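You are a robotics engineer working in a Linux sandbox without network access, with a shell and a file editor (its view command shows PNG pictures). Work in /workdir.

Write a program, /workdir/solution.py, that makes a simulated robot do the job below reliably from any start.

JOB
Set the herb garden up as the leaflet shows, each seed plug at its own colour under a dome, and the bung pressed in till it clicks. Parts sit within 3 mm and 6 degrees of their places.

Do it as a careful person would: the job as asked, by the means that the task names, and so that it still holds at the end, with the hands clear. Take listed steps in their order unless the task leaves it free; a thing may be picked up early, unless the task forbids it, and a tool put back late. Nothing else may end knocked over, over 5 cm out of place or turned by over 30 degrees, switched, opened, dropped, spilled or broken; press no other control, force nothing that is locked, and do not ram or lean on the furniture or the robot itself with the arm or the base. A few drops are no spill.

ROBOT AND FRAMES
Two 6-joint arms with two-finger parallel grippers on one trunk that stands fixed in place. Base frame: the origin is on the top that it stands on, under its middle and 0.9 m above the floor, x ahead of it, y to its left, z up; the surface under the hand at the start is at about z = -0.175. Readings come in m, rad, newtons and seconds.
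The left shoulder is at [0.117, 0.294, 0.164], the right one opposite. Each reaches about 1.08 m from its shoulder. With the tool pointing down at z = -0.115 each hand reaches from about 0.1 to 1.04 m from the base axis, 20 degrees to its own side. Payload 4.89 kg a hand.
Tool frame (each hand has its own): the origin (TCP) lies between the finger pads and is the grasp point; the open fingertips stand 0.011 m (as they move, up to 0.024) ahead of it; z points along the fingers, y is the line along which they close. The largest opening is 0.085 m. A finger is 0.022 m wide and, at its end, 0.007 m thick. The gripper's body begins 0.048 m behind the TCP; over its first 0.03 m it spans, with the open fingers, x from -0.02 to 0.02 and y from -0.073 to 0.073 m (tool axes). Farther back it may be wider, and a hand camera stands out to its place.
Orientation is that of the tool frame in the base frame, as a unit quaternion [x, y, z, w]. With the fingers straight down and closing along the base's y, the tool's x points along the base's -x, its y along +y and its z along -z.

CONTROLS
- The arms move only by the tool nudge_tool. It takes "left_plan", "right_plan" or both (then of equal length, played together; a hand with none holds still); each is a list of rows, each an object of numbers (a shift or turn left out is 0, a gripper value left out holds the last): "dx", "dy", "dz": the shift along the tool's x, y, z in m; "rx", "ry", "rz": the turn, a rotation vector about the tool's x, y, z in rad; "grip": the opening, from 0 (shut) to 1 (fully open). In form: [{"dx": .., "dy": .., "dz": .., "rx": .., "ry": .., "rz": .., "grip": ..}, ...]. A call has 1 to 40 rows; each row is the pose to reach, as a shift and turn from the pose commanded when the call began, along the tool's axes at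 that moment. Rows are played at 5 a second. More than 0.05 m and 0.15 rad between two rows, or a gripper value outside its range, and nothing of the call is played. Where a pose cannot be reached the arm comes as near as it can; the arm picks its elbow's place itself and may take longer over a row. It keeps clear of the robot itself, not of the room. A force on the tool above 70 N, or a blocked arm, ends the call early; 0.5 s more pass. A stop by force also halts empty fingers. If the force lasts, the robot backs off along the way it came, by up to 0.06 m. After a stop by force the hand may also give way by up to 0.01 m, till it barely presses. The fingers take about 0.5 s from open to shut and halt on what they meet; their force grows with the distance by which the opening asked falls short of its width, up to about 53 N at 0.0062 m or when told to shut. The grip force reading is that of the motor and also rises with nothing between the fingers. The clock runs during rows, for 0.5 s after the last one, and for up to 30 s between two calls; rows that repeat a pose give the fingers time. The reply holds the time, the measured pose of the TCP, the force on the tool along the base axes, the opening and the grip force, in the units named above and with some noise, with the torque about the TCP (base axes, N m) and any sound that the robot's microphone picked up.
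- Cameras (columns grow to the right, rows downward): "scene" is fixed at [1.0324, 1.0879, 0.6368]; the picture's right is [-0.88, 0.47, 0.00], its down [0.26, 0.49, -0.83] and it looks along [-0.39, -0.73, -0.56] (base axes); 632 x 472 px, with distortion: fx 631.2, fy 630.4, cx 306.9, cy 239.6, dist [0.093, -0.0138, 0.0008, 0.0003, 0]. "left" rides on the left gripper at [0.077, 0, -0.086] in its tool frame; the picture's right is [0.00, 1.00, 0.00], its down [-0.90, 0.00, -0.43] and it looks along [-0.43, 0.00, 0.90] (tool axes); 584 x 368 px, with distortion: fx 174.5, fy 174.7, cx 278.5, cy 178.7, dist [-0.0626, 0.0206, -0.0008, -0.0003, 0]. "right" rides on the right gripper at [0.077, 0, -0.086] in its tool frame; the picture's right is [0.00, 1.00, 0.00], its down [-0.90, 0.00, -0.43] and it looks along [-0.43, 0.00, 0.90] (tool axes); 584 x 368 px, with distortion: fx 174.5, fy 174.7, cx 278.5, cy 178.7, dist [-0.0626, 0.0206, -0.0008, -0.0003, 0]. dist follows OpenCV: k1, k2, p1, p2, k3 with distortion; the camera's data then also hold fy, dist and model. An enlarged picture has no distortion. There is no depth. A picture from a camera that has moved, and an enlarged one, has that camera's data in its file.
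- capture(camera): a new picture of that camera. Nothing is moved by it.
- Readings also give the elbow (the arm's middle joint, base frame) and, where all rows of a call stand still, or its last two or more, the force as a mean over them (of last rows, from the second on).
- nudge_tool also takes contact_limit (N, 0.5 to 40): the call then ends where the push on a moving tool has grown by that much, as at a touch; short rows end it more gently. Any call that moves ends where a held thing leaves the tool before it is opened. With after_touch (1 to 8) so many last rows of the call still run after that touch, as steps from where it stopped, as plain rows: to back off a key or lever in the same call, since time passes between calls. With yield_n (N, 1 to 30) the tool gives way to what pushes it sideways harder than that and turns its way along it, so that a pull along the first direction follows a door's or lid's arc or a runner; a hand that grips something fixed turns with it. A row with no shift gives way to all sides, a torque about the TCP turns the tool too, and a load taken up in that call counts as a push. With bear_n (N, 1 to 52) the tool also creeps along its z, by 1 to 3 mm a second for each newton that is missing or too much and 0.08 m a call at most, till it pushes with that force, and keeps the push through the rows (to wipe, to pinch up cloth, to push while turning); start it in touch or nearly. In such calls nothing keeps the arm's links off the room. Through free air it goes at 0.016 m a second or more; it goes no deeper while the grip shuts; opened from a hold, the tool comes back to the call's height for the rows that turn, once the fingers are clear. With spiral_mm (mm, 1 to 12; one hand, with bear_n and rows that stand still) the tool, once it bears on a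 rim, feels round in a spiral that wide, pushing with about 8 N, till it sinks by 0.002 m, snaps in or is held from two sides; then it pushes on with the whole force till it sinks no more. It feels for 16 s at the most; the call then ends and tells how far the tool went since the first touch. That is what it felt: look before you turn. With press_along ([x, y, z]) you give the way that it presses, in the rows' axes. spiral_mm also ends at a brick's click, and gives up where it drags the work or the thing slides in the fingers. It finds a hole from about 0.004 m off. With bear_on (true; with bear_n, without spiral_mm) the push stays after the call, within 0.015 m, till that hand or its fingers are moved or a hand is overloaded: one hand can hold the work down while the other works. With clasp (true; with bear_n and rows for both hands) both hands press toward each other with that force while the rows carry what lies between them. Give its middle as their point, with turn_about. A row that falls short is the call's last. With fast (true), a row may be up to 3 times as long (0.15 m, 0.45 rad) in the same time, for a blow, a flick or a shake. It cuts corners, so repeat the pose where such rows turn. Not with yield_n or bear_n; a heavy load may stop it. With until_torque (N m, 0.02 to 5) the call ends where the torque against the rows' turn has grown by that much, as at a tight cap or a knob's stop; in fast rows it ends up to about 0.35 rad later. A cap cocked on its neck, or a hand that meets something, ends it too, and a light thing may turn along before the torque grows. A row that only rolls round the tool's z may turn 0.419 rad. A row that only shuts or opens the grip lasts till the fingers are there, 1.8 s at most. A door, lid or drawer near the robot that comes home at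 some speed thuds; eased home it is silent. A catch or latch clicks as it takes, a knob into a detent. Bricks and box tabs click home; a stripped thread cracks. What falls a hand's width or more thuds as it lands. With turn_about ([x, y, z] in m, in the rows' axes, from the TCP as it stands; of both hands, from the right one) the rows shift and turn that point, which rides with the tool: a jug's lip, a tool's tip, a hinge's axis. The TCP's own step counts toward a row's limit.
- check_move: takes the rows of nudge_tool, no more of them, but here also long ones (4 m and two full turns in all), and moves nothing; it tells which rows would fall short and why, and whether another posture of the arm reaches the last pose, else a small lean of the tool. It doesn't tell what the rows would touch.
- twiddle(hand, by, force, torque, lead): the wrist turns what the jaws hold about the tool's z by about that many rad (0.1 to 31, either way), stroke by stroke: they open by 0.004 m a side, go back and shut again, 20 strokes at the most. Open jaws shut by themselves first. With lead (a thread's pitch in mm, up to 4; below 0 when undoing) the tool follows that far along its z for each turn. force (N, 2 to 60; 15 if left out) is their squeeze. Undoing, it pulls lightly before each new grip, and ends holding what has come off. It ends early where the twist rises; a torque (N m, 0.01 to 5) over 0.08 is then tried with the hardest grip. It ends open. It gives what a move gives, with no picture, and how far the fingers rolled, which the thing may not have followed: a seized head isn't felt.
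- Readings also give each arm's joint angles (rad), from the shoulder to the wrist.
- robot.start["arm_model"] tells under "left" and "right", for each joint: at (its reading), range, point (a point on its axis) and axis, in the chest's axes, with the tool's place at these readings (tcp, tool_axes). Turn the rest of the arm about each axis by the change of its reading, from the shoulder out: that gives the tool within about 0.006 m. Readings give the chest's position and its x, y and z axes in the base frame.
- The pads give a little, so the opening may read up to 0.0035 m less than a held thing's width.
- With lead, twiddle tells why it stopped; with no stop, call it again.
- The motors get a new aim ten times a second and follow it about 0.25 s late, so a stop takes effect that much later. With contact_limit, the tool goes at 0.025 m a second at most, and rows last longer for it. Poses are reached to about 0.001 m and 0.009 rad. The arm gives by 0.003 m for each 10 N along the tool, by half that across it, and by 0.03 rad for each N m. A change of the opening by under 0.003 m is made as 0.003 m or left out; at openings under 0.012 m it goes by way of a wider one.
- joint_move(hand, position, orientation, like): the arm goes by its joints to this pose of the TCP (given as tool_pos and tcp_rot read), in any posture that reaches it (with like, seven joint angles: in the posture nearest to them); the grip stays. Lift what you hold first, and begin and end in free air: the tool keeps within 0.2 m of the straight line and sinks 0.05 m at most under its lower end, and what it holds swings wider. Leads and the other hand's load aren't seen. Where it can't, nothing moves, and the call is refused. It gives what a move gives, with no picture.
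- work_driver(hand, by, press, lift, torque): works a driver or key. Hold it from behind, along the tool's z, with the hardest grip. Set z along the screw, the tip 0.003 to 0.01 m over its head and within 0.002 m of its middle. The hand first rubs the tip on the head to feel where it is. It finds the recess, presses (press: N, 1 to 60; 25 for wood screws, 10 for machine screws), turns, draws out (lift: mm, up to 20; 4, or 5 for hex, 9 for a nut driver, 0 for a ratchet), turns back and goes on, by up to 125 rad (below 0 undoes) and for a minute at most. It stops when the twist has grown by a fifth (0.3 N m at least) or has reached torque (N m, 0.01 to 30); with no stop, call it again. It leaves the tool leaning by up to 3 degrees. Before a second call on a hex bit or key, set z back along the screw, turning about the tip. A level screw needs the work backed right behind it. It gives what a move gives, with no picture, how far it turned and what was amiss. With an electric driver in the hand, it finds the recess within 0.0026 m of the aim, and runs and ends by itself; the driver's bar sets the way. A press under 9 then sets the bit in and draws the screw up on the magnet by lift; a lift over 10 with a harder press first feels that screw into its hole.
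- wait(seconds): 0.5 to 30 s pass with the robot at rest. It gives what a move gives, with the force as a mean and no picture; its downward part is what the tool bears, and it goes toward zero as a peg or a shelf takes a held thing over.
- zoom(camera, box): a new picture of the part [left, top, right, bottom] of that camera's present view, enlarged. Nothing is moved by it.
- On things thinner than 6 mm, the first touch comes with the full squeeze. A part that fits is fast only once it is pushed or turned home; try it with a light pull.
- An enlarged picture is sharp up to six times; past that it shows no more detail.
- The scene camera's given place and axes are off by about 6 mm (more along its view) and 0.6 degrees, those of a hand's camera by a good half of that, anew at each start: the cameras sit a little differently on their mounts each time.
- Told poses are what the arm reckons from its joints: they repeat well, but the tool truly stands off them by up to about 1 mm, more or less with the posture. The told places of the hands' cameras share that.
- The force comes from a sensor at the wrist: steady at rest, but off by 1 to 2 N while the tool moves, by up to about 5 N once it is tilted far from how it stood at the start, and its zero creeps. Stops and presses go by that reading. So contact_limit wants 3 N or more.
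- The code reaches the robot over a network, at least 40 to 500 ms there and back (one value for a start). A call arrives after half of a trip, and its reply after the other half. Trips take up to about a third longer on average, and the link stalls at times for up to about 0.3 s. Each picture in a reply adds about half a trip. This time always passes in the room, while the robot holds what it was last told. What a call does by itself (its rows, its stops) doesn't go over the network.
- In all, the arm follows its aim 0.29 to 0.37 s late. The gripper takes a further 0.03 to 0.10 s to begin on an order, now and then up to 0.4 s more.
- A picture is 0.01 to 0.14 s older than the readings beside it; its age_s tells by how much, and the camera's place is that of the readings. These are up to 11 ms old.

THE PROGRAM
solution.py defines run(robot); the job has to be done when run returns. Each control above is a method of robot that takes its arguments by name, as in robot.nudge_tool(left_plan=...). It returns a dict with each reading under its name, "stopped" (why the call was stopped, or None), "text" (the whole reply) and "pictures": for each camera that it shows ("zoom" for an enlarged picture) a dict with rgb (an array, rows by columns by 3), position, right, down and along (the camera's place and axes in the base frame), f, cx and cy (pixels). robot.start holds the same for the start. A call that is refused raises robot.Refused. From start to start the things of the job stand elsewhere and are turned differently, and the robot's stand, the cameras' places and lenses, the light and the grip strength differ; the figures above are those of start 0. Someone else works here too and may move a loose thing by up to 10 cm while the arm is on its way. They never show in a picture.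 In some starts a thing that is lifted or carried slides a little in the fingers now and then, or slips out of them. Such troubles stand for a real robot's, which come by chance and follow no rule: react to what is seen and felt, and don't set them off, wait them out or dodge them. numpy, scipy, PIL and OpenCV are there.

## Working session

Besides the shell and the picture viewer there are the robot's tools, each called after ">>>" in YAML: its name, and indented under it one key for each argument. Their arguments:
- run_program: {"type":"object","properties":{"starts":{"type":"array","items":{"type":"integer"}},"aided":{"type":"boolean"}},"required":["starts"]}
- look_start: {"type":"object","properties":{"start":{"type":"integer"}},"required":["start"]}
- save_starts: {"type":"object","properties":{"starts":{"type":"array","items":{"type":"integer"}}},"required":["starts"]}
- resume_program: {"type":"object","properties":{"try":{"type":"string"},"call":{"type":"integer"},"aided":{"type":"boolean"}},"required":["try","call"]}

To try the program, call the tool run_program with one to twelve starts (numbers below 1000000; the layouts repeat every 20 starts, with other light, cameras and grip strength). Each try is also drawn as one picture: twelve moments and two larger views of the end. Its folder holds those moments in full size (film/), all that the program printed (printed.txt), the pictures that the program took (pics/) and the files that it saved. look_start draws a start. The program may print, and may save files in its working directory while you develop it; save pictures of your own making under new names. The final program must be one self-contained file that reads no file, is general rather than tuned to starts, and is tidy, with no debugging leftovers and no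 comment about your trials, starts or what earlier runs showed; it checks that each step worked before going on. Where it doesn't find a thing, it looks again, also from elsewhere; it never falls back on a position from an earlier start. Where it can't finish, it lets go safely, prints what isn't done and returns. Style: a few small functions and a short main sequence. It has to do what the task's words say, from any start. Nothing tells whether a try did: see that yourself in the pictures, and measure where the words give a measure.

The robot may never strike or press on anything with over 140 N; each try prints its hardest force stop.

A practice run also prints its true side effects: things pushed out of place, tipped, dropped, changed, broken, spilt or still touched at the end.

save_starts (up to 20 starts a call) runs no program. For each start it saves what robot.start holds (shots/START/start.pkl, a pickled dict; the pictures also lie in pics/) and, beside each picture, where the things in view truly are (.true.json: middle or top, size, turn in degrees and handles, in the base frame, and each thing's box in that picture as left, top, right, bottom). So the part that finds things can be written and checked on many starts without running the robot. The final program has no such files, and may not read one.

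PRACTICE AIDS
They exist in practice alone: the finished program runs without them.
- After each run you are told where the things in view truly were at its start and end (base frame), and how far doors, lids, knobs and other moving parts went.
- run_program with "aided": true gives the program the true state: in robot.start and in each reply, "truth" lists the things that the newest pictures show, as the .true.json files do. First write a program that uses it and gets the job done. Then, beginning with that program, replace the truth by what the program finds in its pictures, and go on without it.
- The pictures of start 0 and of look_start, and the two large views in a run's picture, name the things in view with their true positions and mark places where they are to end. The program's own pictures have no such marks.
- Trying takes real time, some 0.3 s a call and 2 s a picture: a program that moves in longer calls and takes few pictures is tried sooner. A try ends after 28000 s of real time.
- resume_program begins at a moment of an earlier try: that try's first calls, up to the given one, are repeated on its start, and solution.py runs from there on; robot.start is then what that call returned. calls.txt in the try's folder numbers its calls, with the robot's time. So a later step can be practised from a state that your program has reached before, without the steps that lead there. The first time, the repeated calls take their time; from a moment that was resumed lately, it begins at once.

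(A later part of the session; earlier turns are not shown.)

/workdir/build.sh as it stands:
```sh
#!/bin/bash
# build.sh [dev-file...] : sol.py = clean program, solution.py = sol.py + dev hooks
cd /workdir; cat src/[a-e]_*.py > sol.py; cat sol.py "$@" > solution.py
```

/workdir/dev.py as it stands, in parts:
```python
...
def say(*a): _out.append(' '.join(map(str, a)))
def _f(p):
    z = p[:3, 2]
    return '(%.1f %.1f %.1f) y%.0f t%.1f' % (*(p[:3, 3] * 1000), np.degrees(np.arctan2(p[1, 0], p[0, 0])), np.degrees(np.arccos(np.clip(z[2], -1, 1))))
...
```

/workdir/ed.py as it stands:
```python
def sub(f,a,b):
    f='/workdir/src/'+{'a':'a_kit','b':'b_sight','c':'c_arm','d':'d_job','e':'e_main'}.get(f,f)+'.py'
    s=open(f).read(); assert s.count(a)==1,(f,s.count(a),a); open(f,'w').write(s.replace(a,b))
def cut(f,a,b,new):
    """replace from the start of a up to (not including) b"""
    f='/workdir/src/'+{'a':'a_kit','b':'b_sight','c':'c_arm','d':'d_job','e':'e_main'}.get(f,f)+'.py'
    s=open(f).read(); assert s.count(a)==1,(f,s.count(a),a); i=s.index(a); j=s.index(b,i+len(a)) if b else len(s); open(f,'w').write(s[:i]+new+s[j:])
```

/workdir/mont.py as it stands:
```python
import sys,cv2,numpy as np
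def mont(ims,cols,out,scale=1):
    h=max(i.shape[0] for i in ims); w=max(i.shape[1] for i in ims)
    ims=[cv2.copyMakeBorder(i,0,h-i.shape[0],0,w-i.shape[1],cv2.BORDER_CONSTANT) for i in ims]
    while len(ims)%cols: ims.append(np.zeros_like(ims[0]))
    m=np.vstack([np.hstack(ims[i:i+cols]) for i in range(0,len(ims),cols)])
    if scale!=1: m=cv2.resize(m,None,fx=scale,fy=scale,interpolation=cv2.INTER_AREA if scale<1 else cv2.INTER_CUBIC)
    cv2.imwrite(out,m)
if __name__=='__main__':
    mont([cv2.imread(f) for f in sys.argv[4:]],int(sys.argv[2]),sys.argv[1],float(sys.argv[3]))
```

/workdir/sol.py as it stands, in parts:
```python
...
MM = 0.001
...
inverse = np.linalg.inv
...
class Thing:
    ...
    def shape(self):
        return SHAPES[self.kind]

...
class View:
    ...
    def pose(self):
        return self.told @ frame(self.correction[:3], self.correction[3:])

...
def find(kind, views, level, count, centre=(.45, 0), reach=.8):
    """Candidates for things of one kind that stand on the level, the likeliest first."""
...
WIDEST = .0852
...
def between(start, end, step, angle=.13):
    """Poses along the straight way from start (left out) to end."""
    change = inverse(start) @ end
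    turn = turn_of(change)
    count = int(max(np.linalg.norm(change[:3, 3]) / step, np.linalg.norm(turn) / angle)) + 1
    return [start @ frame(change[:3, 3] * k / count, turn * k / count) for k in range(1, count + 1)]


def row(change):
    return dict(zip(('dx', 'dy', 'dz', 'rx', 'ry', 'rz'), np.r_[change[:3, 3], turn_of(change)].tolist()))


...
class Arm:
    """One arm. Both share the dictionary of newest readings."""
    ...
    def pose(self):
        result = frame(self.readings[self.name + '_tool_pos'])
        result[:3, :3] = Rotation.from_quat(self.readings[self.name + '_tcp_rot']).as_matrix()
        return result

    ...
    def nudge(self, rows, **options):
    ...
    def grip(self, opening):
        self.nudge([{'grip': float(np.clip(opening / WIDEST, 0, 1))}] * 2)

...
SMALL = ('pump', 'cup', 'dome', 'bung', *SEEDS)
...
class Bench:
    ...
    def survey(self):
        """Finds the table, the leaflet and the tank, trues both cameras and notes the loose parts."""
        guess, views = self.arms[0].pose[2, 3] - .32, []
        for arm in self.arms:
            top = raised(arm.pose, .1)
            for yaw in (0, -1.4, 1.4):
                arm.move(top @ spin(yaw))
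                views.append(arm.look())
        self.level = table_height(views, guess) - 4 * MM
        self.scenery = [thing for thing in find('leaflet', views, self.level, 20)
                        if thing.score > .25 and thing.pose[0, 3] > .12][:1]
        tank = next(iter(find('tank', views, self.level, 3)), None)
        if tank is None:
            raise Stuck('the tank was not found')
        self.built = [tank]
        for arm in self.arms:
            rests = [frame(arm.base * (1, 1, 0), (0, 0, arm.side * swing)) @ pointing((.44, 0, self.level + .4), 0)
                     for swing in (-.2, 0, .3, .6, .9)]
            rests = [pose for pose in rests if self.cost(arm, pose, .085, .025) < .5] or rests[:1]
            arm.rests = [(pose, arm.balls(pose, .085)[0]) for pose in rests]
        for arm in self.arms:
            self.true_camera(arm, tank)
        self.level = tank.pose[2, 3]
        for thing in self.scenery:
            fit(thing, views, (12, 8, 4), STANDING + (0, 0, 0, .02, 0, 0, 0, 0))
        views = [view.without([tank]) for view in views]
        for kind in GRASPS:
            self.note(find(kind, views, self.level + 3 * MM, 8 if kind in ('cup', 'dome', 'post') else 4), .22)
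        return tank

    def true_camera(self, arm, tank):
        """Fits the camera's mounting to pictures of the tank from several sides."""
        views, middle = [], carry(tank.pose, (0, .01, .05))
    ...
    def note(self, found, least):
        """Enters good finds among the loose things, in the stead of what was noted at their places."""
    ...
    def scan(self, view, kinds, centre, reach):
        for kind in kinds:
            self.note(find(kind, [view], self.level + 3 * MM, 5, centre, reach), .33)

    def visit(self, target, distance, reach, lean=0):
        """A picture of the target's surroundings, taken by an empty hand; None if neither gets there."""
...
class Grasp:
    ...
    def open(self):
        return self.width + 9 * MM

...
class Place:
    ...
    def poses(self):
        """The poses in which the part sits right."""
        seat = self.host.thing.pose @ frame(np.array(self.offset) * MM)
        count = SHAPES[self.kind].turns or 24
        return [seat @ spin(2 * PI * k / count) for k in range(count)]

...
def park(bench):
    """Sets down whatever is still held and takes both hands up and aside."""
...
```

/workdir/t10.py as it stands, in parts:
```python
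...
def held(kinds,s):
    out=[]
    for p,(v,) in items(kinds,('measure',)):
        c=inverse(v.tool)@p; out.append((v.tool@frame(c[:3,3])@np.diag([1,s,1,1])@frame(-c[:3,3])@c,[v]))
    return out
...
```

View /workdir/runs/015_start0/film.png

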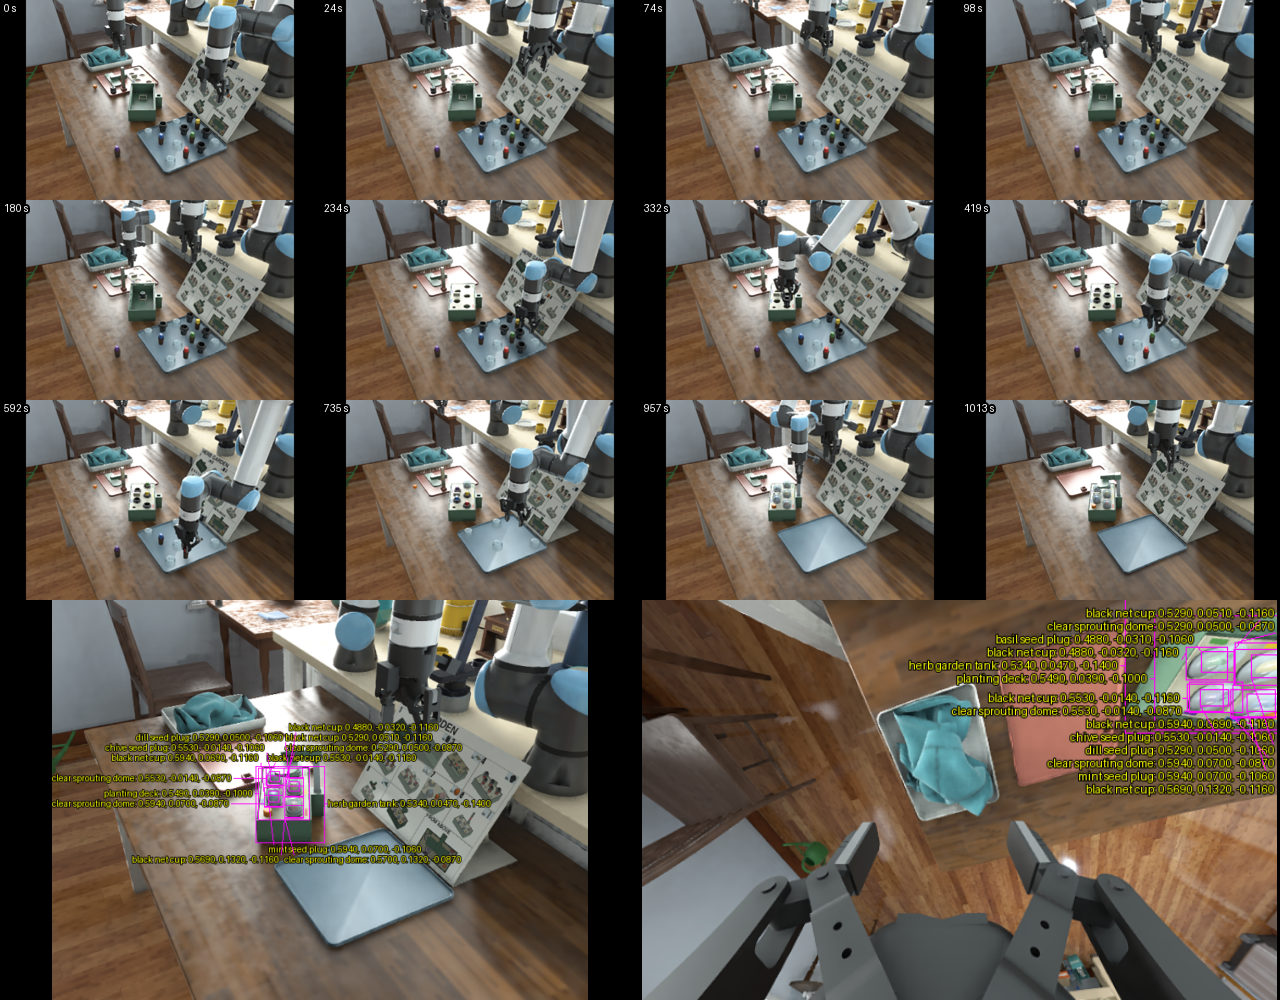

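```bash
cd /workdir; ls runs/015_start0 runs/015_start0/pics | tail -22; for r in 0 2; do grep -E "==|SEEK|sits|eased|NO PLAN|END|!!|colours" runs/015_start$r/dev.txt | cut -c1-150; done
```

```text
448_zoom.json
448_zoom.png
452_zoom.json
452_zoom.png
461_zoom.json
461_zoom.png
477_zoom.json
477_zoom.png
479_zoom.json
479_zoom.png
488_zoom.json
488_zoom.png
497_zoom.json
497_zoom.png
500_zoom.json
500_zoom.png
509_zoom.json
509_zoom.png
517_zoom.json
517_zoom.png
523_zoom.json
523_zoom.png
== pump (-60, 0, 12) cpu 69 call 41
  eased pump True off [-0.0 0.6 -1.3]
  fit sits_right pump [16] (522.1 -14.8 -162.4) y64 t0.5 s0.62 moved [-0.8 -0.1 0.3] [0.1 -0.5 0.0] 
  fit sits_right pump [16] (522.1 -15.1 -162.7) y64 t0.0 s0.62 moved [-0.0 -0.3 0.0] [0.0 0.0 -0.0] 
  sits pump True in tank (-60.7 0.6 12.0) y0 t0.0
== deck (0, 0, 62) cpu 72 call 64
  eased deck True off [0.4 0.0 -0.3]
  fit sits_right deck [20] (549.7 38.6 -112.6) y64 t0.2 s0.81 moved [0.2 -0.1 0.1] [0.0 -0.2 -0.2] 
  fit sits_right deck [20] (549.7 38.7 -112.7) y64 t0.0 s0.82 moved [0.1 0.1 0.0] [0.0 0.0 -0.2] 
  sits deck True in tank (0.0 0.0 62.0) y-0 t0.0
  colours ('green', 'yellow', 'red', 'purple', 'blue')
== cup (-92, 24, -24) cpu 74 call 84
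  eased cup True off [-0.0 -0.2 0.1]
  fit sits_right cup [25] (485.8 -32.2 -136.5) y64 t0.6 s0.80 moved [-0.2 -0.3 0.2] [-0.1 0.6 0.0] 
  fit sits_right cup [25] (485.9 -31.9 -136.7) y64 t0.0 s0.80 moved [0.1 0.3 0.0] [0.0 0.0 0.0] 
  sits cup True in tank (-91.7 24.7 38.0) y-0 t0.0
== cup (0, 24, -24) cpu 81 call 113
  eased cup True off [0.4 0.1 0.3]
  fit sits_right cup [28] (528.5 50.2 -136.6) y64 t0.4 s0.79 moved [0.4 -0.3 0.1] [-0.2 0.3 -0.0] 
  fit sits_right cup [28] (528.4 50.4 -136.7) y64 t0.0 s0.78 moved [-0.0 0.2 0.0] [0.0 0.0 -0.0] 
  sits cup True in tank (0.4 23.8 38.0) y-0 t0.0
== cup (92, 24, -24) cpu 85 call 132
  eased cup True off [0.3 0.0 -0.6]
  fit sits_right cup [31] (569.4 132.5 -136.5) y64 t0.2 s0.79 moved [-0.2 -0.0 0.2] [0.2 0.1 -0.0] 
  fit sits_right cup [31] (569.5 132.5 -136.7) y64 t0.0 s0.79 moved [0.2 -0.0 0.0] [0.0 0.0 -0.0] 
  sits cup True in tank (92.2 23.8 38.0) y-0 t0.0
== cup (-46, -26, -24) cpu 88 call 149
  eased cup True off [0.6 -0.4 0.8]
  fit sits_right cup [34] (552.4 -14.0 -136.4) y63 t0.4 s0.79 moved [0.9 -0.5 0.3] [-0.2 0.4 0.0] 
  fit sits_right cup [34] (552.5 -13.9 -136.7) y63 t0.0 s0.78 moved [0.1 0.1 0.0] [0.0 0.0 0.0] 
  sits cup True in tank (-45.8 -26.7 38.0) y-0 t0.0
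== cup (46, -26, -24) cpu 92 call 168
  eased cup True off [0.6 0.1 0.1]
  fit sits_right cup [37] (593.9 69.0 -136.5) y63 t0.3 s0.80 moved [0.3 0.4 0.2] [0.3 -0.1 0.0] 
  fit sits_right cup [37] (594.1 68.8 -136.7) y63 t0.0 s0.80 moved [0.2 -0.2 0.0] [0.0 0.0 0.0] 
  sits cup True in tank (46.5 -26.4 38.0) y-0 t0.0
== green (0, 0, 3) cpu 94 call 186
  eased green True off [0.4 0.1 -0.4]
  fit sits_right green [40] (486.2 -30.8 -132.8) y64 t0.1 s0.76 moved [-0.2 0.5 0.9] [0.0 0.0 -0.0] 
  fit sits_right green [40] (486.6 -31.1 -133.7) y64 t0.0 s0.77 moved [0.3 -0.3 0.0] [0.0 0.0 0.0] 
  sits green True in tank (-91.2 24.4 41.0) y-0 t0.0
== yellow (0, 0, 3) cpu 97 call 205
  eased yellow True off [0.4 -0.3 -0.4]
  fit sits_right yellow [43] (528.0 50.8 -132.4) y64 t0.2 s0.79 moved [-0.8 0.3 1.3] [0.1 -0.2 -0.0] 
  fit sits_right yellow [43] (528.5 50.4 -133.7) y64 t0.0 s0.78 moved [0.5 -0.4 0.0] [0.0 0.0 -0.0] 
  sits yellow True in tank (0.3 23.9 41.0) y-0 t0.0
== red (0, 0, 3) cpu 99 call 224
  eased red True off [-0.2 -0.4 -0.7]
  fit sits_right red [55] (568.8 132.0 -133.0) y64 t0.2 s0.76 moved [-0.8 -0.1 0.7] [-0.0 -0.2 -0.0] 
  fit sits_right red [55] (569.0 131.7 -133.7) y64 t0.0 s0.76 moved [0.2 -0.3 0.0] [0.0 0.0 -0.0] 
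  sits red True in tank (91.4 24.1 41.0) y-0 t0.0
== purple (0, 0, 3) cpu 119 call 270
  eased purple True off [0.2 -0.2 0.4]
  fit sits_right purple [59] (552.5 -13.0 -132.2) y63 t0.3 s0.77 moved [-0.1 0.3 1.5] [0.3 -0.0 -0.0] 
  fit sits_right purple [59] (553.0 -13.8 -133.7) y63 t0.0 s0.76 moved [0.5 -0.8 0.0] [0.0 0.0 -0.0] 
  sits purple True in tank (-45.9 -27.1 41.0) y-0 t0.0
== blue (0, 0, 3) cpu 122 call 291
  eased blue True off [0.3 0.1 0.3]
  fit sits_right blue [62] (593.7 69.3 -132.5) y63 t0.2 s0.80 moved [-0.1 0.6 1.2] [0.2 -0.0 -0.0] 
  fit sits_right blue [62] (594.1 68.8 -133.7) y63 t0.0 s0.79 moved [0.3 -0.6 0.0] [0.0 0.0 -0.0] 
  sits blue True in tank (46.8 -26.6 41.0) y-0 t0.0
== dome (0, 0, 32.5) cpu 124 call 309
  eased dome True off [0.6 -0.0 -1.4]
  fit sits_right dome [65] (487.0 -30.8 -104.2) y64 t0.5 s0.76 moved [0.7 0.6 -0.0] [0.3 -0.4 -0.0] 
  fit sits_right dome [65] (487.0 -31.0 -104.2) y64 t0.0 s0.75 moved [-0.0 -0.2 0.0] [0.0 0.0 -0.0] 
  sits dome True in tank (-90.8 24.0 70.5) y-0 t0.0
== dome (0, 0, 32.5) cpu 130 call 328
  eased dome True off [0.0 -0.1 -0.8]
  fit sits_right dome [68] (528.2 50.9 -104.1) y64 t1.0 s0.71 moved [-0.2 0.2 0.1] [0.7 0.6 -0.0] 
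  fit sits_right dome [68] (528.7 51.0 -104.2) y64 t0.0 s0.70 moved [0.5 0.1 0.0] [0.0 0.0 -0.0] 
  sits dome True in tank (1.0 23.6 70.5) y-0 t0.0
== dome (0, 0, 32.5) cpu 135 call 344
  eased dome True off [-0.1 0.1 -1.4]
  fit sits_right dome [71] (569.3 132.1 -104.1) y63 t0.9 s0.74 moved [-0.2 -0.2 0.1] [-0.1 0.9 -0.0] 
  fit sits_right dome [71] (569.5 132.5 -104.2) y63 t0.0 s0.74 moved [0.2 0.4 0.0] [0.0 0.0 -0.0] 
  sits dome True in tank (92.3 24.0 70.5) y-0 t0.0
== dome (0, 0, 32.5) cpu 140 call 362
  eased dome True off [0.1 -0.3 -1.0]
  fit sits_right dome [74] (552.6 -13.5 -104.4) y64 t1.2 s0.67 moved [0.1 -0.9 -0.2] [-1.1 0.4 -0.0] 
  fit sits_right dome [74] (552.0 -13.1 -104.2) y64 t0.0 s0.67 moved [-0.5 0.5 0.0] [0.0 0.0 -0.0] 
  sits dome True in tank (-46.0 -26.1 70.5) y-0 t0.0
== dome (0, 0, 32.5) cpu 144 call 381
  eased dome True off [0.0 0.0 -1.3]
  fit sits_right dome [77] (593.6 69.4 -104.1) y64 t1.2 s0.69 moved [0.5 -0.0 0.1] [-1.1 0.2 0.0] 
  fit sits_right dome [77] (593.1 69.7 -104.2) y64 t0.0 s0.69 moved [-0.5 0.3 0.0] [0.0 0.0 0.0] 
  sits dome True in tank (46.8 -25.9 70.5) y-0 t0.0
== bung (100, -38, 0) cpu 147 call 401
  #423 t918 right  [629.2 112.2 -73.3] F [-6.7 -4.3 25.2] open 21.6 52.3  !! {'heard': 'snap'}
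  eased bung True off [-0.2 -0.2 0.3]
  fit sits_right bung [80] (629.2 111.9 -113.5) y64 t0.5 s0.77 moved [0.1 0.1 -0.8] [-0.4 0.4 0.0] 
  fit sits_right bung [80] (629.0 111.9 -112.7) y64 t0.0 s0.77 moved [-0.2 0.0 0.0] [0.0 0.0 0.0] 
  sits bung True in tank (100.1 -38.2 62.0) y-0 t0.0
== post (0, 83, 45) cpu 150 call 429
  eased post True off [0.1 0.3 -0.1]
  fit sits_right post [83] (475.8 75.8 -129.5) y64 t0.2 s0.68 moved [-0.2 -0.4 0.2] [-0.2 0.1 0.4] 
  fit sits_right post [83] (475.6 76.1 -129.7) y64 t0.0 s0.67 moved [-0.3 0.2 0.0] [0.0 0.0 0.3] 
  sits post True in tank (-0.3 83.3 45.0) y0 t0.0
== lamp (0, 0, 125) cpu 152 call 448
  eased lamp True off [-0.7 -0.2 -0.5]
  fit sits_right lamp [86] (479.2 75.0 -4.7) y64 t0.7 s0.49 moved [3.6 -1.1 -0.0] [0.8 -0.1 -0.4] 
  fit sits_right lamp [86] (478.8 75.4 -4.7) y64 t0.1 s0.39 moved [-0.4 0.4 0.0] [0.0 0.0 -0.6] 
  sits lamp True in tank (0.4 80.2 170.0) y-0 t0.1
END t 1013 tank (550.7 39.9 -174.7) y64 t0.0
== pump (-60, 0, 12) cpu 68 call 41
  eased pump True off [0.7 -0.3 -1.1]
  fit sits_right pump [16] (604.1 -55.1 -162.9) y94 t0.5 s0.69 moved [-0.6 0.3 -0.0] [-0.1 -0.5 -0.0] 
  fit sits_right pump [16] (604.1 -55.3 -162.9) y94 t0.0 s0.69 moved [-0.0 -0.3 0.0] [0.0 0.0 -0.0] 
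  sits pump True in tank (-59.9 0.6 12.0) y0 t0.0
== deck (0, 0, 62) cpu 71 call 62
  eased deck True off [0.1 -0.1 -0.4]
  fit sits_right deck [20] (600.3 4.6 -112.7) y94 t0.1 s0.83 moved [-0.1 0.0 0.1] [-0.0 -0.1 0.4] 
  fit sits_right deck [20] (600.3 4.6 -112.9) y94 t0.0 s0.83 moved [-0.0 -0.0 0.0] [0.0 0.0 0.4] 
  sits deck True in tank (-0.0 -0.0 62.0) y0 t0.0
  colours ('green', 'yellow', 'red', 'purple', 'blue')
== cup (-92, 24, -24) cpu 73 call 84
  eased cup True off [0.0 0.3 -0.2]
  fit sits_right cup [24] (583.8 -88.9 -136.8) y95 t0.3 s0.78 moved [-0.2 0.7 0.1] [-0.1 0.2 -0.0] 
  fit sits_right cup [24] (583.8 -88.8 -136.9) y95 t0.0 s0.78 moved [-0.1 0.0 0.0] [0.0 0.0 -0.0] 
  sits cup True in tank (-91.4 23.8 38.0) y0 t0.0
== cup (0, 24, -24) cpu 77 call 105
  eased cup True off [0.2 -0.3 -0.1]
  fit sits_right cup [27] (576.6 2.2 -136.6) y95 t0.1 s0.79 moved [-0.0 -0.1 0.3] [-0.1 -0.1 -0.0] 
  fit sits_right cup [27] (576.6 2.1 -136.9) y95 t0.0 s0.79 moved [0.0 -0.1 0.0] [0.0 0.0 -0.0] 
  sits cup True in tank (-0.4 24.0 38.0) y0 t0.0
== cup (92, 24, -24) cpu 81 call 125
  eased cup True off [0.4 -0.2 -0.3]
  fit sits_right cup [30] (568.6 94.5 -136.6) y95 t0.4 s0.78 moved [-0.1 0.4 0.3] [-0.2 0.3 -0.0] 
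  fit sits_right cup [30] (568.5 94.5 -136.9) y95 t0.0 s0.77 moved [-0.1 0.0 0.0] [0.0 0.0 -0.0] 
  sits cup True in tank (92.3 24.6 38.0) y0 t0.0
== cup (-46, -26, -24) cpu 84 call 143
  eased cup True off [0.1 -0.1 0.2]
  fit sits_right cup [33] (630.1 -39.5 -136.6) y95 t0.5 s0.77 moved [-0.4 -0.2 0.3] [-0.2 0.4 0.0] 
  fit sits_right cup [33] (630.0 -39.3 -136.9) y95 t0.0 s0.77 moved [-0.1 0.2 0.0] [0.0 0.0 0.0] 
  sits cup True in tank (-45.9 -25.7 38.0) y0 t0.0
== cup (46, -26, -24) cpu 86 call 161
  eased cup True off [-0.3 -0.2 0.6]
  fit sits_right cup [36] (622.7 52.3 -136.5) y95 t0.1 s0.78 moved [0.1 -0.1 0.4] [-0.0 0.1 -0.0] 
  fit sits_right cup [36] (622.7 52.3 -136.9) y95 t0.0 s0.77 moved [0.1 -0.1 0.0] [0.0 0.0 -0.0] 
  sits cup True in tank (45.9 -26.1 38.0) y0 t0.0
== green (0, 0, 3) cpu 88 call 179
  eased green True off [0.6 -0.2 0.4]
  fit sits_right green [39] (584.3 -88.1 -132.5) y95 t0.2 s0.80 moved [0.0 0.6 1.3] [0.1 -0.1 -0.0] 
  fit sits_right green [39] (584.9 -88.4 -133.9) y95 t0.0 s0.78 moved [0.5 -0.4 0.0] [0.0 0.0 0.0] 
  sits green True in tank (-91.2 23.1 41.0) y0 t0.0
== yellow (0, 0, 3) cpu 91 call 198
  eased yellow True off [0.3 0.4 0.7]
  fit sits_right yellow [42] (576.3 3.0 -132.7) y95 t0.1 s0.80 moved [0.1 0.9 1.2] [0.1 -0.1 0.0] 
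  fit sits_right yellow [42] (576.9 2.7 -133.9) y95 t0.0 s0.78 moved [0.6 -0.3 0.0] [0.0 0.0 0.0] 
  sits yellow True in tank (0.2 23.3 41.0) y0 t0.0
== red (0, 0, 3) cpu 93 call 218
  eased red True off [0.6 0.3 0.9]
  fit sits_right red [56] (568.8 95.1 -133.2) y95 t0.4 s0.78 moved [0.2 0.6 0.7] [0.2 0.3 0.0] 
  fit sits_right red [56] (569.1 95.2 -133.9) y95 t0.0 s0.78 moved [0.3 0.1 0.0] [0.0 0.0 -0.0] 
  sits red True in tank (93.2 23.7 41.0) y0 t0.0
== purple (0, 0, 3) cpu 116 call 268
  eased purple True off [0.3 -0.5 1.5]
  fit sits_right purple [59] (630.2 -39.7 -132.8) y95 t0.3 s0.82 moved [0.3 -0.2 1.1] [0.2 -0.3 0.0] 
  fit sits_right purple [59] (630.7 -40.1 -133.9) y95 t0.0 s0.81 moved [0.5 -0.4 0.0] [0.0 0.0 0.0] 
  sits purple True in tank (-46.6 -26.6 41.0) y0 t0.0
== blue (0, 0, 3) cpu 118 call 286
  eased blue True off [0.5 -0.2 0.2]
  fit sits_right blue [62] (623.0 52.2 -133.3) y95 t0.1 s0.79 moved [0.1 -0.1 0.6] [-0.0 0.1 -0.0] 
  fit sits_right blue [62] (623.1 52.1 -133.9) y95 t0.0 s0.79 moved [0.2 -0.1 0.0] [0.0 0.0 -0.0] 
  sits blue True in tank (45.8 -26.4 41.0) y0 t0.0
== dome (0, 0, 32.5) cpu 121 call 301
  #317 t760 left bear_n=10 spiral_mm=3 [583.1 -89.9 -77.8] F [1.7 2.4 5.6] open 45.1 33.7  !! {'the left tool went since the first touch': [-0.002, -0
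  eased dome True off [-1.1 -1.3 -1.1]
  fit sits_right dome [65] (582.9 -90.4 -104.4) y94 t0.7 s0.75 moved [-0.1 -1.9 -0.0] [0.3 0.6 -0.0] 
  fit sits_right dome [65] (583.0 -90.0 -104.4) y94 t0.0 s0.74 moved [0.1 0.4 0.0] [0.0 0.0 0.0] 
  sits dome True in tank (-92.7 23.8 70.5) y0 t0.0
== dome (0, 0, 32.5) cpu 126 call 321
  eased dome True off [0.7 0.3 -0.6]
  fit sits_right dome [68] (575.9 2.4 -104.2) y94 t1.7 s0.74 moved [0.0 -0.4 0.2] [1.4 1.0 -0.0] 
  fit sits_right dome [68] (575.9 2.7 -104.4) y94 t0.0 s0.71 moved [0.0 0.3 0.0] [0.0 0.0 0.0] 
  sits dome True in tank (-0.1 24.0 70.5) y0 t0.0
== dome (0, 0, 32.5) cpu 130 call 339
  eased dome True off [0.2 -0.3 -0.3]
  fit sits_right dome [71] (569.3 94.4 -104.2) y94 t0.9 s0.75 moved [0.3 -0.6 0.1] [0.8 0.4 0.0] 
  fit sits_right dome [71] (569.7 94.5 -104.4) y94 t0.0 s0.74 moved [0.4 0.2 0.0] [0.0 0.0 0.0] 
  sits dome True in tank (92.1 23.5 70.5) y0 t0.0
== dome (0, 0, 32.5) cpu 134 call 358
  eased dome True off [0.5 -0.1 -0.7]
  fit sits_right dome [74] (629.4 -39.1 -104.3) y94 t0.4 s0.75 moved [0.5 0.2 0.1] [0.2 -0.4 0.0] 
  fit sits_right dome [74] (629.5 -39.3 -104.4) y94 t0.0 s0.76 moved [0.1 -0.2 0.0] [0.0 0.0 0.0] 
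  sits dome True in tank (-45.4 -26.2 70.5) y0 t0.0
== dome (0, 0, 32.5) cpu 138 call 378
  eased dome True off [0.1 0.2 -0.8]
  fit sits_right dome [77] (622.3 52.4 -104.5) y94 t0.5 s0.75 moved [0.0 0.3 -0.1] [0.4 -0.3 0.0] 
  fit sits_right dome [77] (622.6 52.3 -104.4) y94 t0.0 s0.75 moved [0.2 -0.1 0.0] [0.0 0.0 -0.0] 
  sits dome True in tank (46.3 -25.9 70.5) y0 t0.0
== bung (100, -38, 0) cpu 141 call 396
  #421 t977 right  [629.5 106.9 -73.7] F [-4.0 0.5 29.3] open 22.0 49.1  !! {'heard': 'snap'}
  eased bung True off [-0.9 -0.9 -1.5]
  fit sits_right bung [81] (629.6 106.8 -113.7) y94 t0.7 s0.76 moved [-0.0 0.3 -0.8] [-0.1 -0.7 0.0] 
  fit sits_right bung [81] (629.5 106.3 -112.9) y94 t0.0 s0.77 moved [-0.1 -0.5 0.0] [0.0 0.0 -0.0] 
  sits bung True in tank (99.9 -37.5 62.0) y0 t0.0
== post (0, 83, 45) cpu 144 call 427
  eased post True off [0.2 0.1 0.3]
  fit sits_right post [84] (517.2 -2.0 -129.6) y94 t0.0 s0.68 moved [0.4 0.6 0.3] [-0.0 0.0 -0.3] 
  fit sits_right post [84] (517.3 -2.1 -129.9) y94 t0.0 s0.69 moved [0.1 -0.1 0.0] [0.0 0.0 -0.3] 
  sits post True in tank (0.5 82.4 45.0) y-0 t0.0
== lamp (0, 0, 125) cpu 146 call 445
  eased lamp True off [-0.3 0.0 0.0]
  fit sits_right lamp [87] (521.8 -2.3 -4.6) y94 t2.0 s0.54 moved [4.4 -0.1 0.3] [2.0 -0.5 0.5] 
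  fit sits_right lamp [87] (520.6 -2.5 -4.9) y94 t0.0 s0.36 moved [-1.2 -0.2 0.0] [-0.0 0.0 0.5] 
  sits lamp True in tank (-0.1 79.1 170.0) y0 t0.0
END t 1075 tank (599.5 3.2 -174.9) y94 t0.0
```

```bash
cd /workdir && cat > fin.py <<'E'
"""fin.py RUN... : last pictures of runs side by side -> v/a.png"""
import sys,glob,cv2,numpy as np
rows=[]
n=int(sys.argv[1])
for r in sys.argv[2:]:
    ps=sorted(glob.glob(f'runs/{r}/pics/*.png'),key=lambda p:int(p.split('/')[-1].split('_')[0]))[-n:]
    ims=[cv2.imread(p) for p in ps]; ims=[cv2.resize(i,(int(i.shape[1]*380/i.shape[0]),380),interpolation=cv2.INTER_AREA) for i in ims]
    im=np.hstack(ims); cv2.putText(im,r,(5,20),0,.6,(0,255,255),2); rows.append(im)
w=max(r.shape[1] for r in rows); cv2.imwrite('v/a.png',np.vstack([np.pad(r,((0,0),(0,w-r.shape[1]),(0,0))) for r in rows]))
E
python fin.py 2 015_start0 015_start2; cat runs/015_start0/printed.txt; sed -n '/== pump/,/plan cost/p' runs/015_start0/dev.txt | cut -c1-80; sed -n '/== red/,/== purple/p' runs/015_start0/dev.txt | cut -c1-130
```

```text
real 1611 s cpu 153 s
== pump (-60, 0, 12) cpu 69 call 41
  loose pump (638.8 -155.8 -174.0) y0 t0.0 0.35
  loose deck (436.4 -257.6 -173.0) y90 t0.0 0.55
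  loose cup (663.6 -462.4 -172.1) y0 t0.0 0.23
  loose cup (476.1 321.5 -171.3) y0 t0.0 0.61
  loose cup (403.9 258.3 -171.0) y0 t0.0 0.62
  loose cup (552.7 259.7 -172.1) y0 t0.0 0.64
  loose cup (403.8 386.3 -170.7) y0 t0.0 0.65
  loose cup (475.2 453.3 -172.0) y0 t0.0 0.66
  loose dome (475.8 257.7 -171.7) y0 t0.0 0.48
  loose dome (626.7 259.7 -171.9) y0 t0.0 0.5
  loose dome (400.4 448.2 -171.1) y0 t0.0 0.52
  loose bung (712.5 -252.9 -173.8) y0 t0.0 0.55
  loose post (257.7 335.7 -170.9) y5 t0.0 0.31
  loose post (575.5 -155.9 -170.8) y85 t0.0 0.41
  loose lamp (520.1 -292.5 -173.3) y90 t0.0 0.36
  loose green (473.6 386.8 -171.1) y0 t0.0 0.37
  loose yellow (404.8 321.3 -171.6) y0 t0.0 0.51
  loose purple (791.6 312.9 -173.6) y0 t0.0 0.32
  loose blue (598.9 333.6 -170.9) y0 t0.0 0.35
  loose leaflet (350.2 249.1 -179.1) y89 t59.3 0.54
  plan cost 0.47 right (638.8 -155.8 -174.0) y0 t0.0 tool [638.8 -155.8 -131.6] 
== red (0, 0, 3) cpu 99 call 224
  plan cost 0.01 left (551.4 450.5 -172.0) y0 t0.0 tool [551.4 450.5 -105.6] y15 l0 of 1 
  fit inspect red [53] (552.6 451.0 -171.7) y0 t0.0 s0.75 moved [1.2 0.5 0.3] [0.0 0.0 0.0] 
  #259 t590 left contact_limit=4 [552.9 451.4 -105.3] F [0.0 -0.2 0.3] open 25.7 0.0  
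  #260 t592 left  [552.7 451.3 -105.2] F [-0.6 -0.9 0.7] open 14.5 12.0  
  fit measure red [54] (569.1 132.7 -70.2) y-26 t0.7 s0.59 moved [-0.2 -0.1 -0.7] [-0.4 -0.0 -0.0] 
  fit track deck [54] (549.9 39.6 -112.7) y64 t0.0 s0.58/0.75 moved [0.1 -0.2 0.0] [0.0 0.0 0.0] 
  fit measure cup [54] (569.1 132.4 -136.7) y64 t0.0 s0.75 moved [-0.1 -0.2 0.0] [0.0 0.0 -0.0] 
  #266 t607 left contact_limit=5 [569.0 131.7 -67.2] F [-0.3 -0.9 0.6] open 14.5 12.3 touch 
  eased red True off [-0.2 -0.4 -0.7]
  #267 t608 left  [569.0 131.6 -67.2] F [-0.6 -0.9 0.2] open 25.7 0.0  
  fit track deck [55] (550.4 39.3 -112.7) y64 t0.0 s0.58/0.77 moved [0.5 -0.3 0.0] [0.0 0.0 -0.0] 
  fit sits_right red [55] (568.8 132.0 -133.0) y64 t0.2 s0.76 moved [-0.8 -0.1 0.7] [-0.0 -0.2 -0.0] 
  fit sits_right red [55] (569.0 131.7 -133.7) y64 t0.0 s0.76 moved [0.2 -0.3 0.0] [0.0 0.0 -0.0] 
  sits red True in tank (91.4 24.1 41.0) y-0 t0.0
== purple (0, 0, 3) cpu 119 call 270
```

View /workdir/v/a.png

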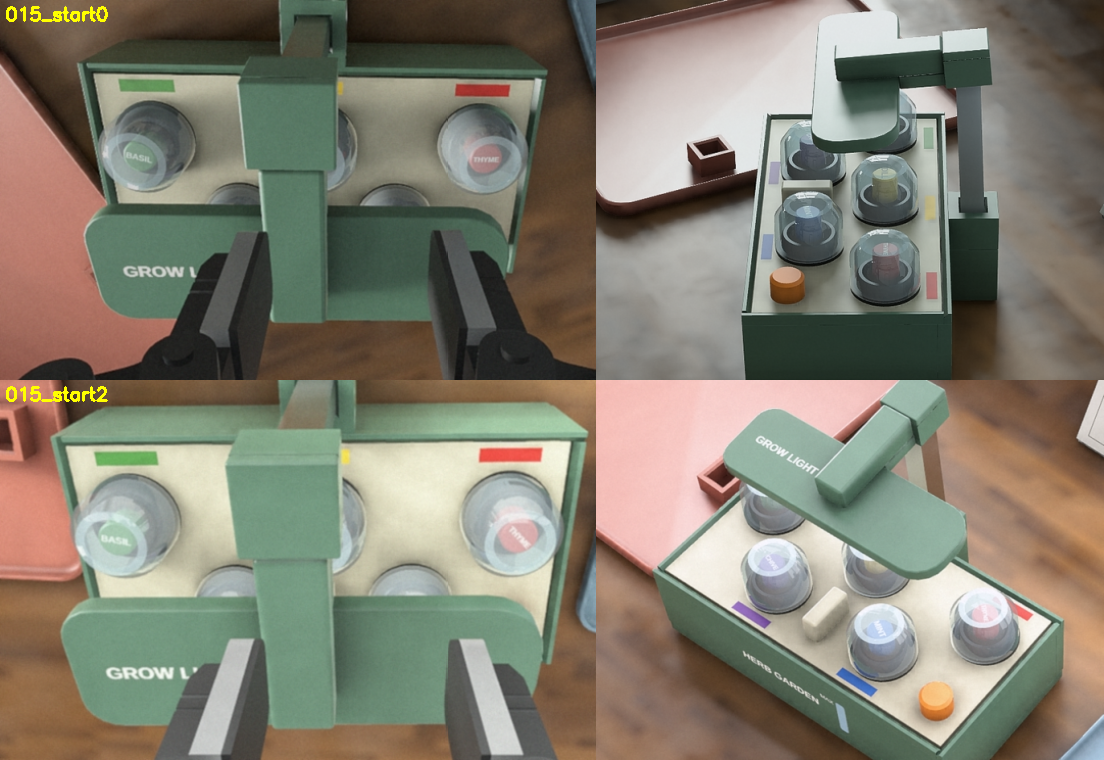

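```bash
cd /workdir && python - <<'E'
import pickle,collections
for r in ('015_start0','015_start2'):
    L=pickle.load(open(f'runs/{r}/log.pkl','rb'))
    names=collections.Counter()
    for i,v in enumerate(L['views']):
        t=v['truth']
        if t is None: continue
        ts=t if isinstance(t,list) else t
        if i==0: print(type(t), str(t)[:400])
        for x in (t if isinstance(t,list) else sum([y for y in t.values() if isinstance(y,list)],[])):
            names[x['name'] if isinstance(x,dict) else str(x)[:30]]+=1
    print(names)
E
sed -n 1,40p dv.py
```

```text
<class 'list'> [{'name': 'herb garden tank', 'centre': [0.534, 0.047, -0.14], 'size': [0.252, 0.166, 0.07], 'yaw': 63.0, 'tilt': 0, 'foot_top_z': [-0.175, -0.105]}, {'name': 'little water pump', 'centre': [0.637, -0.155, -0.149], 'size': [0.032, 0.032, 0.043], 'yaw': 90.0, 'tilt': 0, 'foot_top_z': [-0.171, -0.128]}, {'name': 'planting deck', 'centre': [0.435, -0.255, -0.158], 'size': [0.24, 0.12, 0.026], 'yaw': 
Counter({'black net cup': 435, 'clear sprouting dome': 348, 'herb garden tank': 87, 'little water pump': 87, 'planting deck': 87, 'basil seed plug': 87, 'chive seed plug': 87, 'dill seed plug': 87, 'mint seed plug': 87})
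<class 'list'> [{'name': 'herb garden tank', 'centre': [0.583, 0.003, -0.14], 'size': [0.252, 0.166, 0.07], 'yaw': 94.0, 'tilt': 0, 'foot_top_z': [-0.175, -0.105]}, {'name': 'little water pump', 'centre': [0.622, -0.181, -0.149], 'size': [0.032, 0.032, 0.043], 'yaw': 91.0, 'tilt': 0, 'foot_top_z': [-0.171, -0.128]}, {'name': 'planting deck', 'centre': [0.422, -0.285, -0.158], 'size': [0.24, 0.12, 0.026], 'yaw': 
Counter({'black net cup': 440, 'clear sprouting dome': 352, 'herb garden tank': 88, 'little water pump': 88, 'planting deck': 88, 'basil seed plug': 88, 'chive seed plug': 88, 'dill seed plug': 88, 'mint seed plug': 88})
import numpy as np, cv2, pickle, json, time
from sol import *
from mont import mont
def tool_of(d,h):
    T=np.eye(4); T[:3,:3]=Rotation.from_quat(d[h+'_tcp_rot']).as_matrix(); T[:3,3]=d[h+'_tool_pos']; return T
def mkview(pic,tool,op,cal=None):
    v=View(pic,tool,op,np.zeros(6) if cal is None else cal); v.rgb=pic['rgb']; return v
def draw(v,things,sc=1,others=(),mask=True,lab=True):
    im=np.ascontiguousarray(v.rgb[...,::-1])
    if mask:
        c,_=cv2.findContours(v.clear.astype(np.uint8),cv2.RETR_LIST,cv2.CHAIN_APPROX_NONE); im=cv2.drawContours(im.copy(),c,-1,(255,255,0),1)
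    im=cv2.resize(im,None,fx=sc,fy=sc,interpolation=cv2.INTER_CUBIC)
    for t in things:
        P=v.edges(t,[o for o in others if o is not t])[0]; U=v.project(P)
        for u in U:
            if abs(u).max()<3000: cv2.circle(im,(int(((u[0]+.5)*sc-.5)*16),int(((u[1]+.5)*sc-.5)*16)),12,(255,0,255),-1,cv2.LINE_AA,4)
        u=v.project(t.pose[:3,3])*sc
        if lab and abs(u).max()<3000: cv2.putText(im,'%s %.2f'%(t.kind[:4],t.score),(int(u[0])+8,int(u[1])),0,0.4,(0,255,255),1,cv2.LINE_AA)
    return im
NAMES={'herb garden tank':'tank','little water pump':'pump','planting deck':'deck','black net cup':'cup','clear sprouting dome':'dome','basil seed plug':'green','dill seed plug':'yellow','thyme seed plug':'red','chive seed plug':'purple','mint seed plug':'blue'}
def truth_things(T):
    out=[]
    for t in T:
        k=NAMES.get(t['name'])
        if k:
            p=frame([*t['centre'][:2],t['foot_top_z'][0]],(0,0,np.radians(t['yaw'])))
            if k=='tank': p=p@frame((0,-.017,0))
            out.append(Thing(k,p))
    return out
def yaw_of(p): return np.degrees(np.arctan2(p[1,0],p[0,0]))
import glob
class Log:
    def __init__(s,run):
        s.dir=glob.glob(f'/workdir/runs/{run}*')[0]; s.L=pickle.load(open(s.dir+'/log.pkl','rb')); s.V=s.L['views']; s.fits=s.L['fits']
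        s.cal={h:np.zeros(6) for h in('left','right')}
        for v in s.V: s.cal[v['hand']]=v['cal']
    def view(s,i,cal='last'):
        d=s.V[i]; pic=dict(d['pic'],rgb=cv2.imdecode(d['png'],1))
        c=s.cal[d['hand']].copy() if isinstance(cal,str) else (np.zeros(6) if cal is None else cal)
        v=mkview(pic,d['tool'],d['opening'],c); v.id=i; v.hand=d['hand']; v.tool=d['tool']; v.truth=truth_things(d['truth'] or []) if d.get('truth') else []; return v
```

```bash
cd /workdir && python - <<'E'
from ed import *
sub('d','''            self.note(find(kind, views, self.level + 3 * MM, 8 if kind in ('cup', 'dome', 'post') else 4), .22)
''','''            self.note(find(kind, views, self.level + 3 * MM, 8 if kind in ('cup', 'dome', 'post') else 4), .22)
        crowd = np.median([thing.middle for thing in self.loose if thing.kind in SMALL] or [tank.middle], axis=0)
        if view := self.visit(crowd, .36, .16):
            self.scan(view, SMALL, crowd, .22)
''')
E
cat > inject.py <<'E'

# ================================================================ practice only: let parts fall on purpose to exercise the recovery
DROP = dict(rng=None, armed=False, chance=CHANCE)
_follow = Arm.follow
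def _follow2(self, poses, opening=None, **options):
    if self.held and DROP['armed'] and _sys._getframe(1).f_code.co_name == 'travel':
        DROP['armed'] = False
        k = int(DROP['rng'].integers(3, max(len(poses) - 2, 4)))
        held, self.held = self.held, None
        first = max(k - 12, 0)
        if first: _follow(self, poses[:first])
        part = between(self.pose, poses[first], .045, .145) + poses[first + 1:k + 1]
        rows = [row(inverse(self.pose) @ p) for p in part]
        rows[-2]['grip'] = min((self.grasp.width + .006) / WIDEST, 1)
        self.nudge(rows)
        self.held = held
        say('  DROP', held.kind, 'row', k, 'of', len(poses), _f(self.pose @ self.hold))
        self.grip(self.grasp.shut)
        return False
    return _follow(self, poses, opening, **options)
Arm.follow = _follow2
_assemble = assemble
def assemble(bench, place):
    if DROP['rng'] is None: DROP['rng'] = np.random.default_rng(int(abs(bench.built[0].pose[:2, 3]).sum() * 1e7))
    if place.host.thing is None: return
    DROP['armed'] = DROP['rng'].random() < DROP['chance'].get(place.kind, DROP['chance']['*'])
    try:
        _assemble(bench, place)
    except Stuck as e:
        say('  STUCK', e)
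        if place.kind == 'deck': raise
        park0(bench)
park0 = [c.cell_contents for c in park.__closure__ if callable(c.cell_contents) and c.cell_contents.__name__ == 'park'][0]
E
cat > sm.py <<'E'
"""sm.py RUN... : short account of a run"""
import sys,re
for r in sys.argv[1:]:
    print('#####',r); cur='';
    for l in open(f'runs/{r}/dev.txt'):
        l=l.rstrip()
        if l.startswith('=='): cur=l; n=0; continue
        if 'plan cost' in l: n+=1
        if re.search(r'SEEK|DROP|STUCK|NO PLAN|END|False|Traceback|Error|left the tool|above 70|blocked|spiral',l) or ('plan cost' in l and (n>1 or 'REST' in l or float(l.split()[2])>1)) or ('!!' in l and 'snap' not in l) or (' sits ' in l and n>1):
            if cur: print(cur); cur=''
            print(l[:170])
E
echo "CHANCE={'*':.5,'pump':1,'deck':.5,'bung':1,'post':1,'lamp':1}" > ch.py; ./build.sh dev.py ch.py inject.py && python -c "import solution"
```

```text
(no output)
```

>>> run_program:
  starts: [1,3]
  aided: true

```text
start 1: the program ran to its end; ended at 7890 s after 2424 calls; force stops 1, the hardest at 88 N; side effects: none; picture: runs/016_start1/film.png
truly, at the start (base frame, m): herb garden tank middle [0.553, -0.049, -0.14], turned 73.0 degrees; little water pump middle [0.615, -0.258, -0.149], turned 94.0 degrees; planting deck middle [0.42, -0.371, -0.158], turned 94.0 degrees; black net cup middle [0.404, 0.159, -0.15], turned 90.0 degrees; basil seed plug middle [0.478, 0.287, -0.144], turned 90.0 degrees; clear sprouting dome middle [0.404, 0.351, -0.154], turned 90.0 degrees; black net cup middle [0.404, 0.287, -0.15], turned 90.0 degrees; chive seed plug middle [0.604, 0.26, -0.144], turned 124.0 degrees; clear sprouting dome middle [0.478, 0.159, -0.154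], turned 90.0 degrees; black net cup middle [0.478, 0.223, -0.15], turned 90.0 degrees; dill seed plug middle [0.404, 0.223, -0.144], turned 90.0 degrees; clear sprouting dome middle [0.552, 0.287, -0.154], turned 90.0 degrees; black net cup middle [0.478, 0.351, -0.15], turned 90.0 degrees; mint seed plug middle [0.552, 0.223, -0.144], turned 90.0 degrees; clear sprouting dome middle [0.626, 0.159, -0.154], turned 90.0 degrees; black net cup middle [0.552, 0.159, -0.15], turned 90.0 degrees
truly, at the end (base frame, m): herb garden tank middle [0.554, -0.049, -0.14], turned 73.0 degrees; planting deck middle [0.57, -0.053, -0.1], turned 73.0 degrees; black net cup middle [0.456, 0.174, -0.153], turned 53.0 degrees; basil seed plug middle [0.412, -0.296, -0.159], turned 91.0 degrees; clear sprouting dome middle [0.521, -0.135, -0.087], turned 63.0 degrees; black net cup middle [0.493, 0.326, -0.153], turned 172.0 degrees; chive seed plug middle [0.631, 0.253, -0.144], turned 118.0 degrees; clear sprouting dome middle [0.496, 0.166, -0.154], turned 84.0 degrees; black net cup middle [0.548, -0.046, -0.116], turned 66.0 degrees; dill seed plug middle [0.548, -0.046, -0.106], turned 120.0 degrees; clear sprouting dome middle [0.575, 0.041, -0.087], turned 98.0 degrees; black net cup middle [0.522, -0.134, -0.116], turned -8.0 degrees; mint seed plug middle [0.576, 0.222, -0.144], turned 84.0 degrees; clear sprouting dome middle [0.643, 0.15, -0.154], turned 84.0 degrees; black net cup middle [0.574, 0.042, -0.116], turned 25.0 degrees; thyme seed plug middle [0.574, 0.042, -0.106], turned 69.0 degrees
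real 10106 s cpu 2418 s

start 3: the program ran to its end; ended at 3483 s after 1153 calls; force stops 0; side effects: none; picture: runs/016_start3/film.png
truly, at the start (base frame, m): herb garden tank middle [0.574, 0.021, -0.14], turned 4.0 degrees; little water pump middle [0.628, -0.142, -0.149], turned 88.0 degrees; planting deck middle [0.424, -0.236, -0.158], turned 88.0 degrees; black net cup middle [0.404, 0.259, -0.15], turned 90.0 degrees; basil seed plug middle [0.478, 0.387, -0.144], turned 90.0 degrees; clear sprouting dome middle [0.404, 0.451, -0.154], turned 90.0 degrees; black net cup middle [0.404, 0.387, -0.15], turned 90.0 degrees; chive seed plug middle [0.613, 0.361, -0.144], turned 29.0 degrees; clear sprouting dome middle [0.478, 0.259, -0.154], turned 90.0 degrees; black net cup middle [0.478, 0.323, -0.15], turned 90.0 degrees; dill seed plug middle [0.404, 0.323, -0.144], turned 90.0 degrees; clear sprouting dome middle [0.552, 0.387, -0.154], turned 90.0 degrees; black net cup middle [0.478, 0.451, -0.15], turned 90.0 degrees; mint seed plug middle [0.552, 0.323, -0.144], turned 90.0 degrees; clear sprouting dome middle [0.626, 0.259, -0.154], turned 90.0 degrees; black net cup middle [0.552, 0.259, -0.15], turned 90.0 degrees
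truly, at the end (base frame, m): herb garden tank middle [0.574, 0.021, -0.14], turned 4.0 degrees; planting deck middle [0.576, 0.003, -0.1], turned 4.0 degrees; black net cup middle [0.666, 0.033, -0.116], turned 65.0 degrees; basil seed plug middle [0.481, 0.018, -0.106], turned 59.0 degrees; clear sprouting dome middle [0.541, 0.334, -0.154], turned 132.0 degrees; black net cup middle [0.623, -0.02, -0.116], turned -57.0 degrees; chive seed plug middle [0.53, -0.027, -0.106], turned -162.0 degrees; clear sprouting dome middle [0.575, 0.027, -0.087], turned 89.0 degrees; black net cup middle [0.481, 0.019, -0.116], turned 58.0 degrees; dill seed plug middle [0.575, 0.028, -0.106], turned 27.0 degrees; clear sprouting dome middle [0.666, 0.032, -0.087], turned 30.0 degrees; black net cup middle [0.574, 0.028, -0.116], turned 46.0 degrees; mint seed plug middle [0.623, -0.02, -0.106], turned -31.0 degrees; clear sprouting dome middle [0.53, -0.027, -0.087], turned 84.0 degrees; black net cup middle [0.53, -0.027, -0.116], turned 48.0 degrees; thyme seed plug middle [0.666, 0.032, -0.106], turned -57.0 degrees
real 5381 s cpu 1045 s
```

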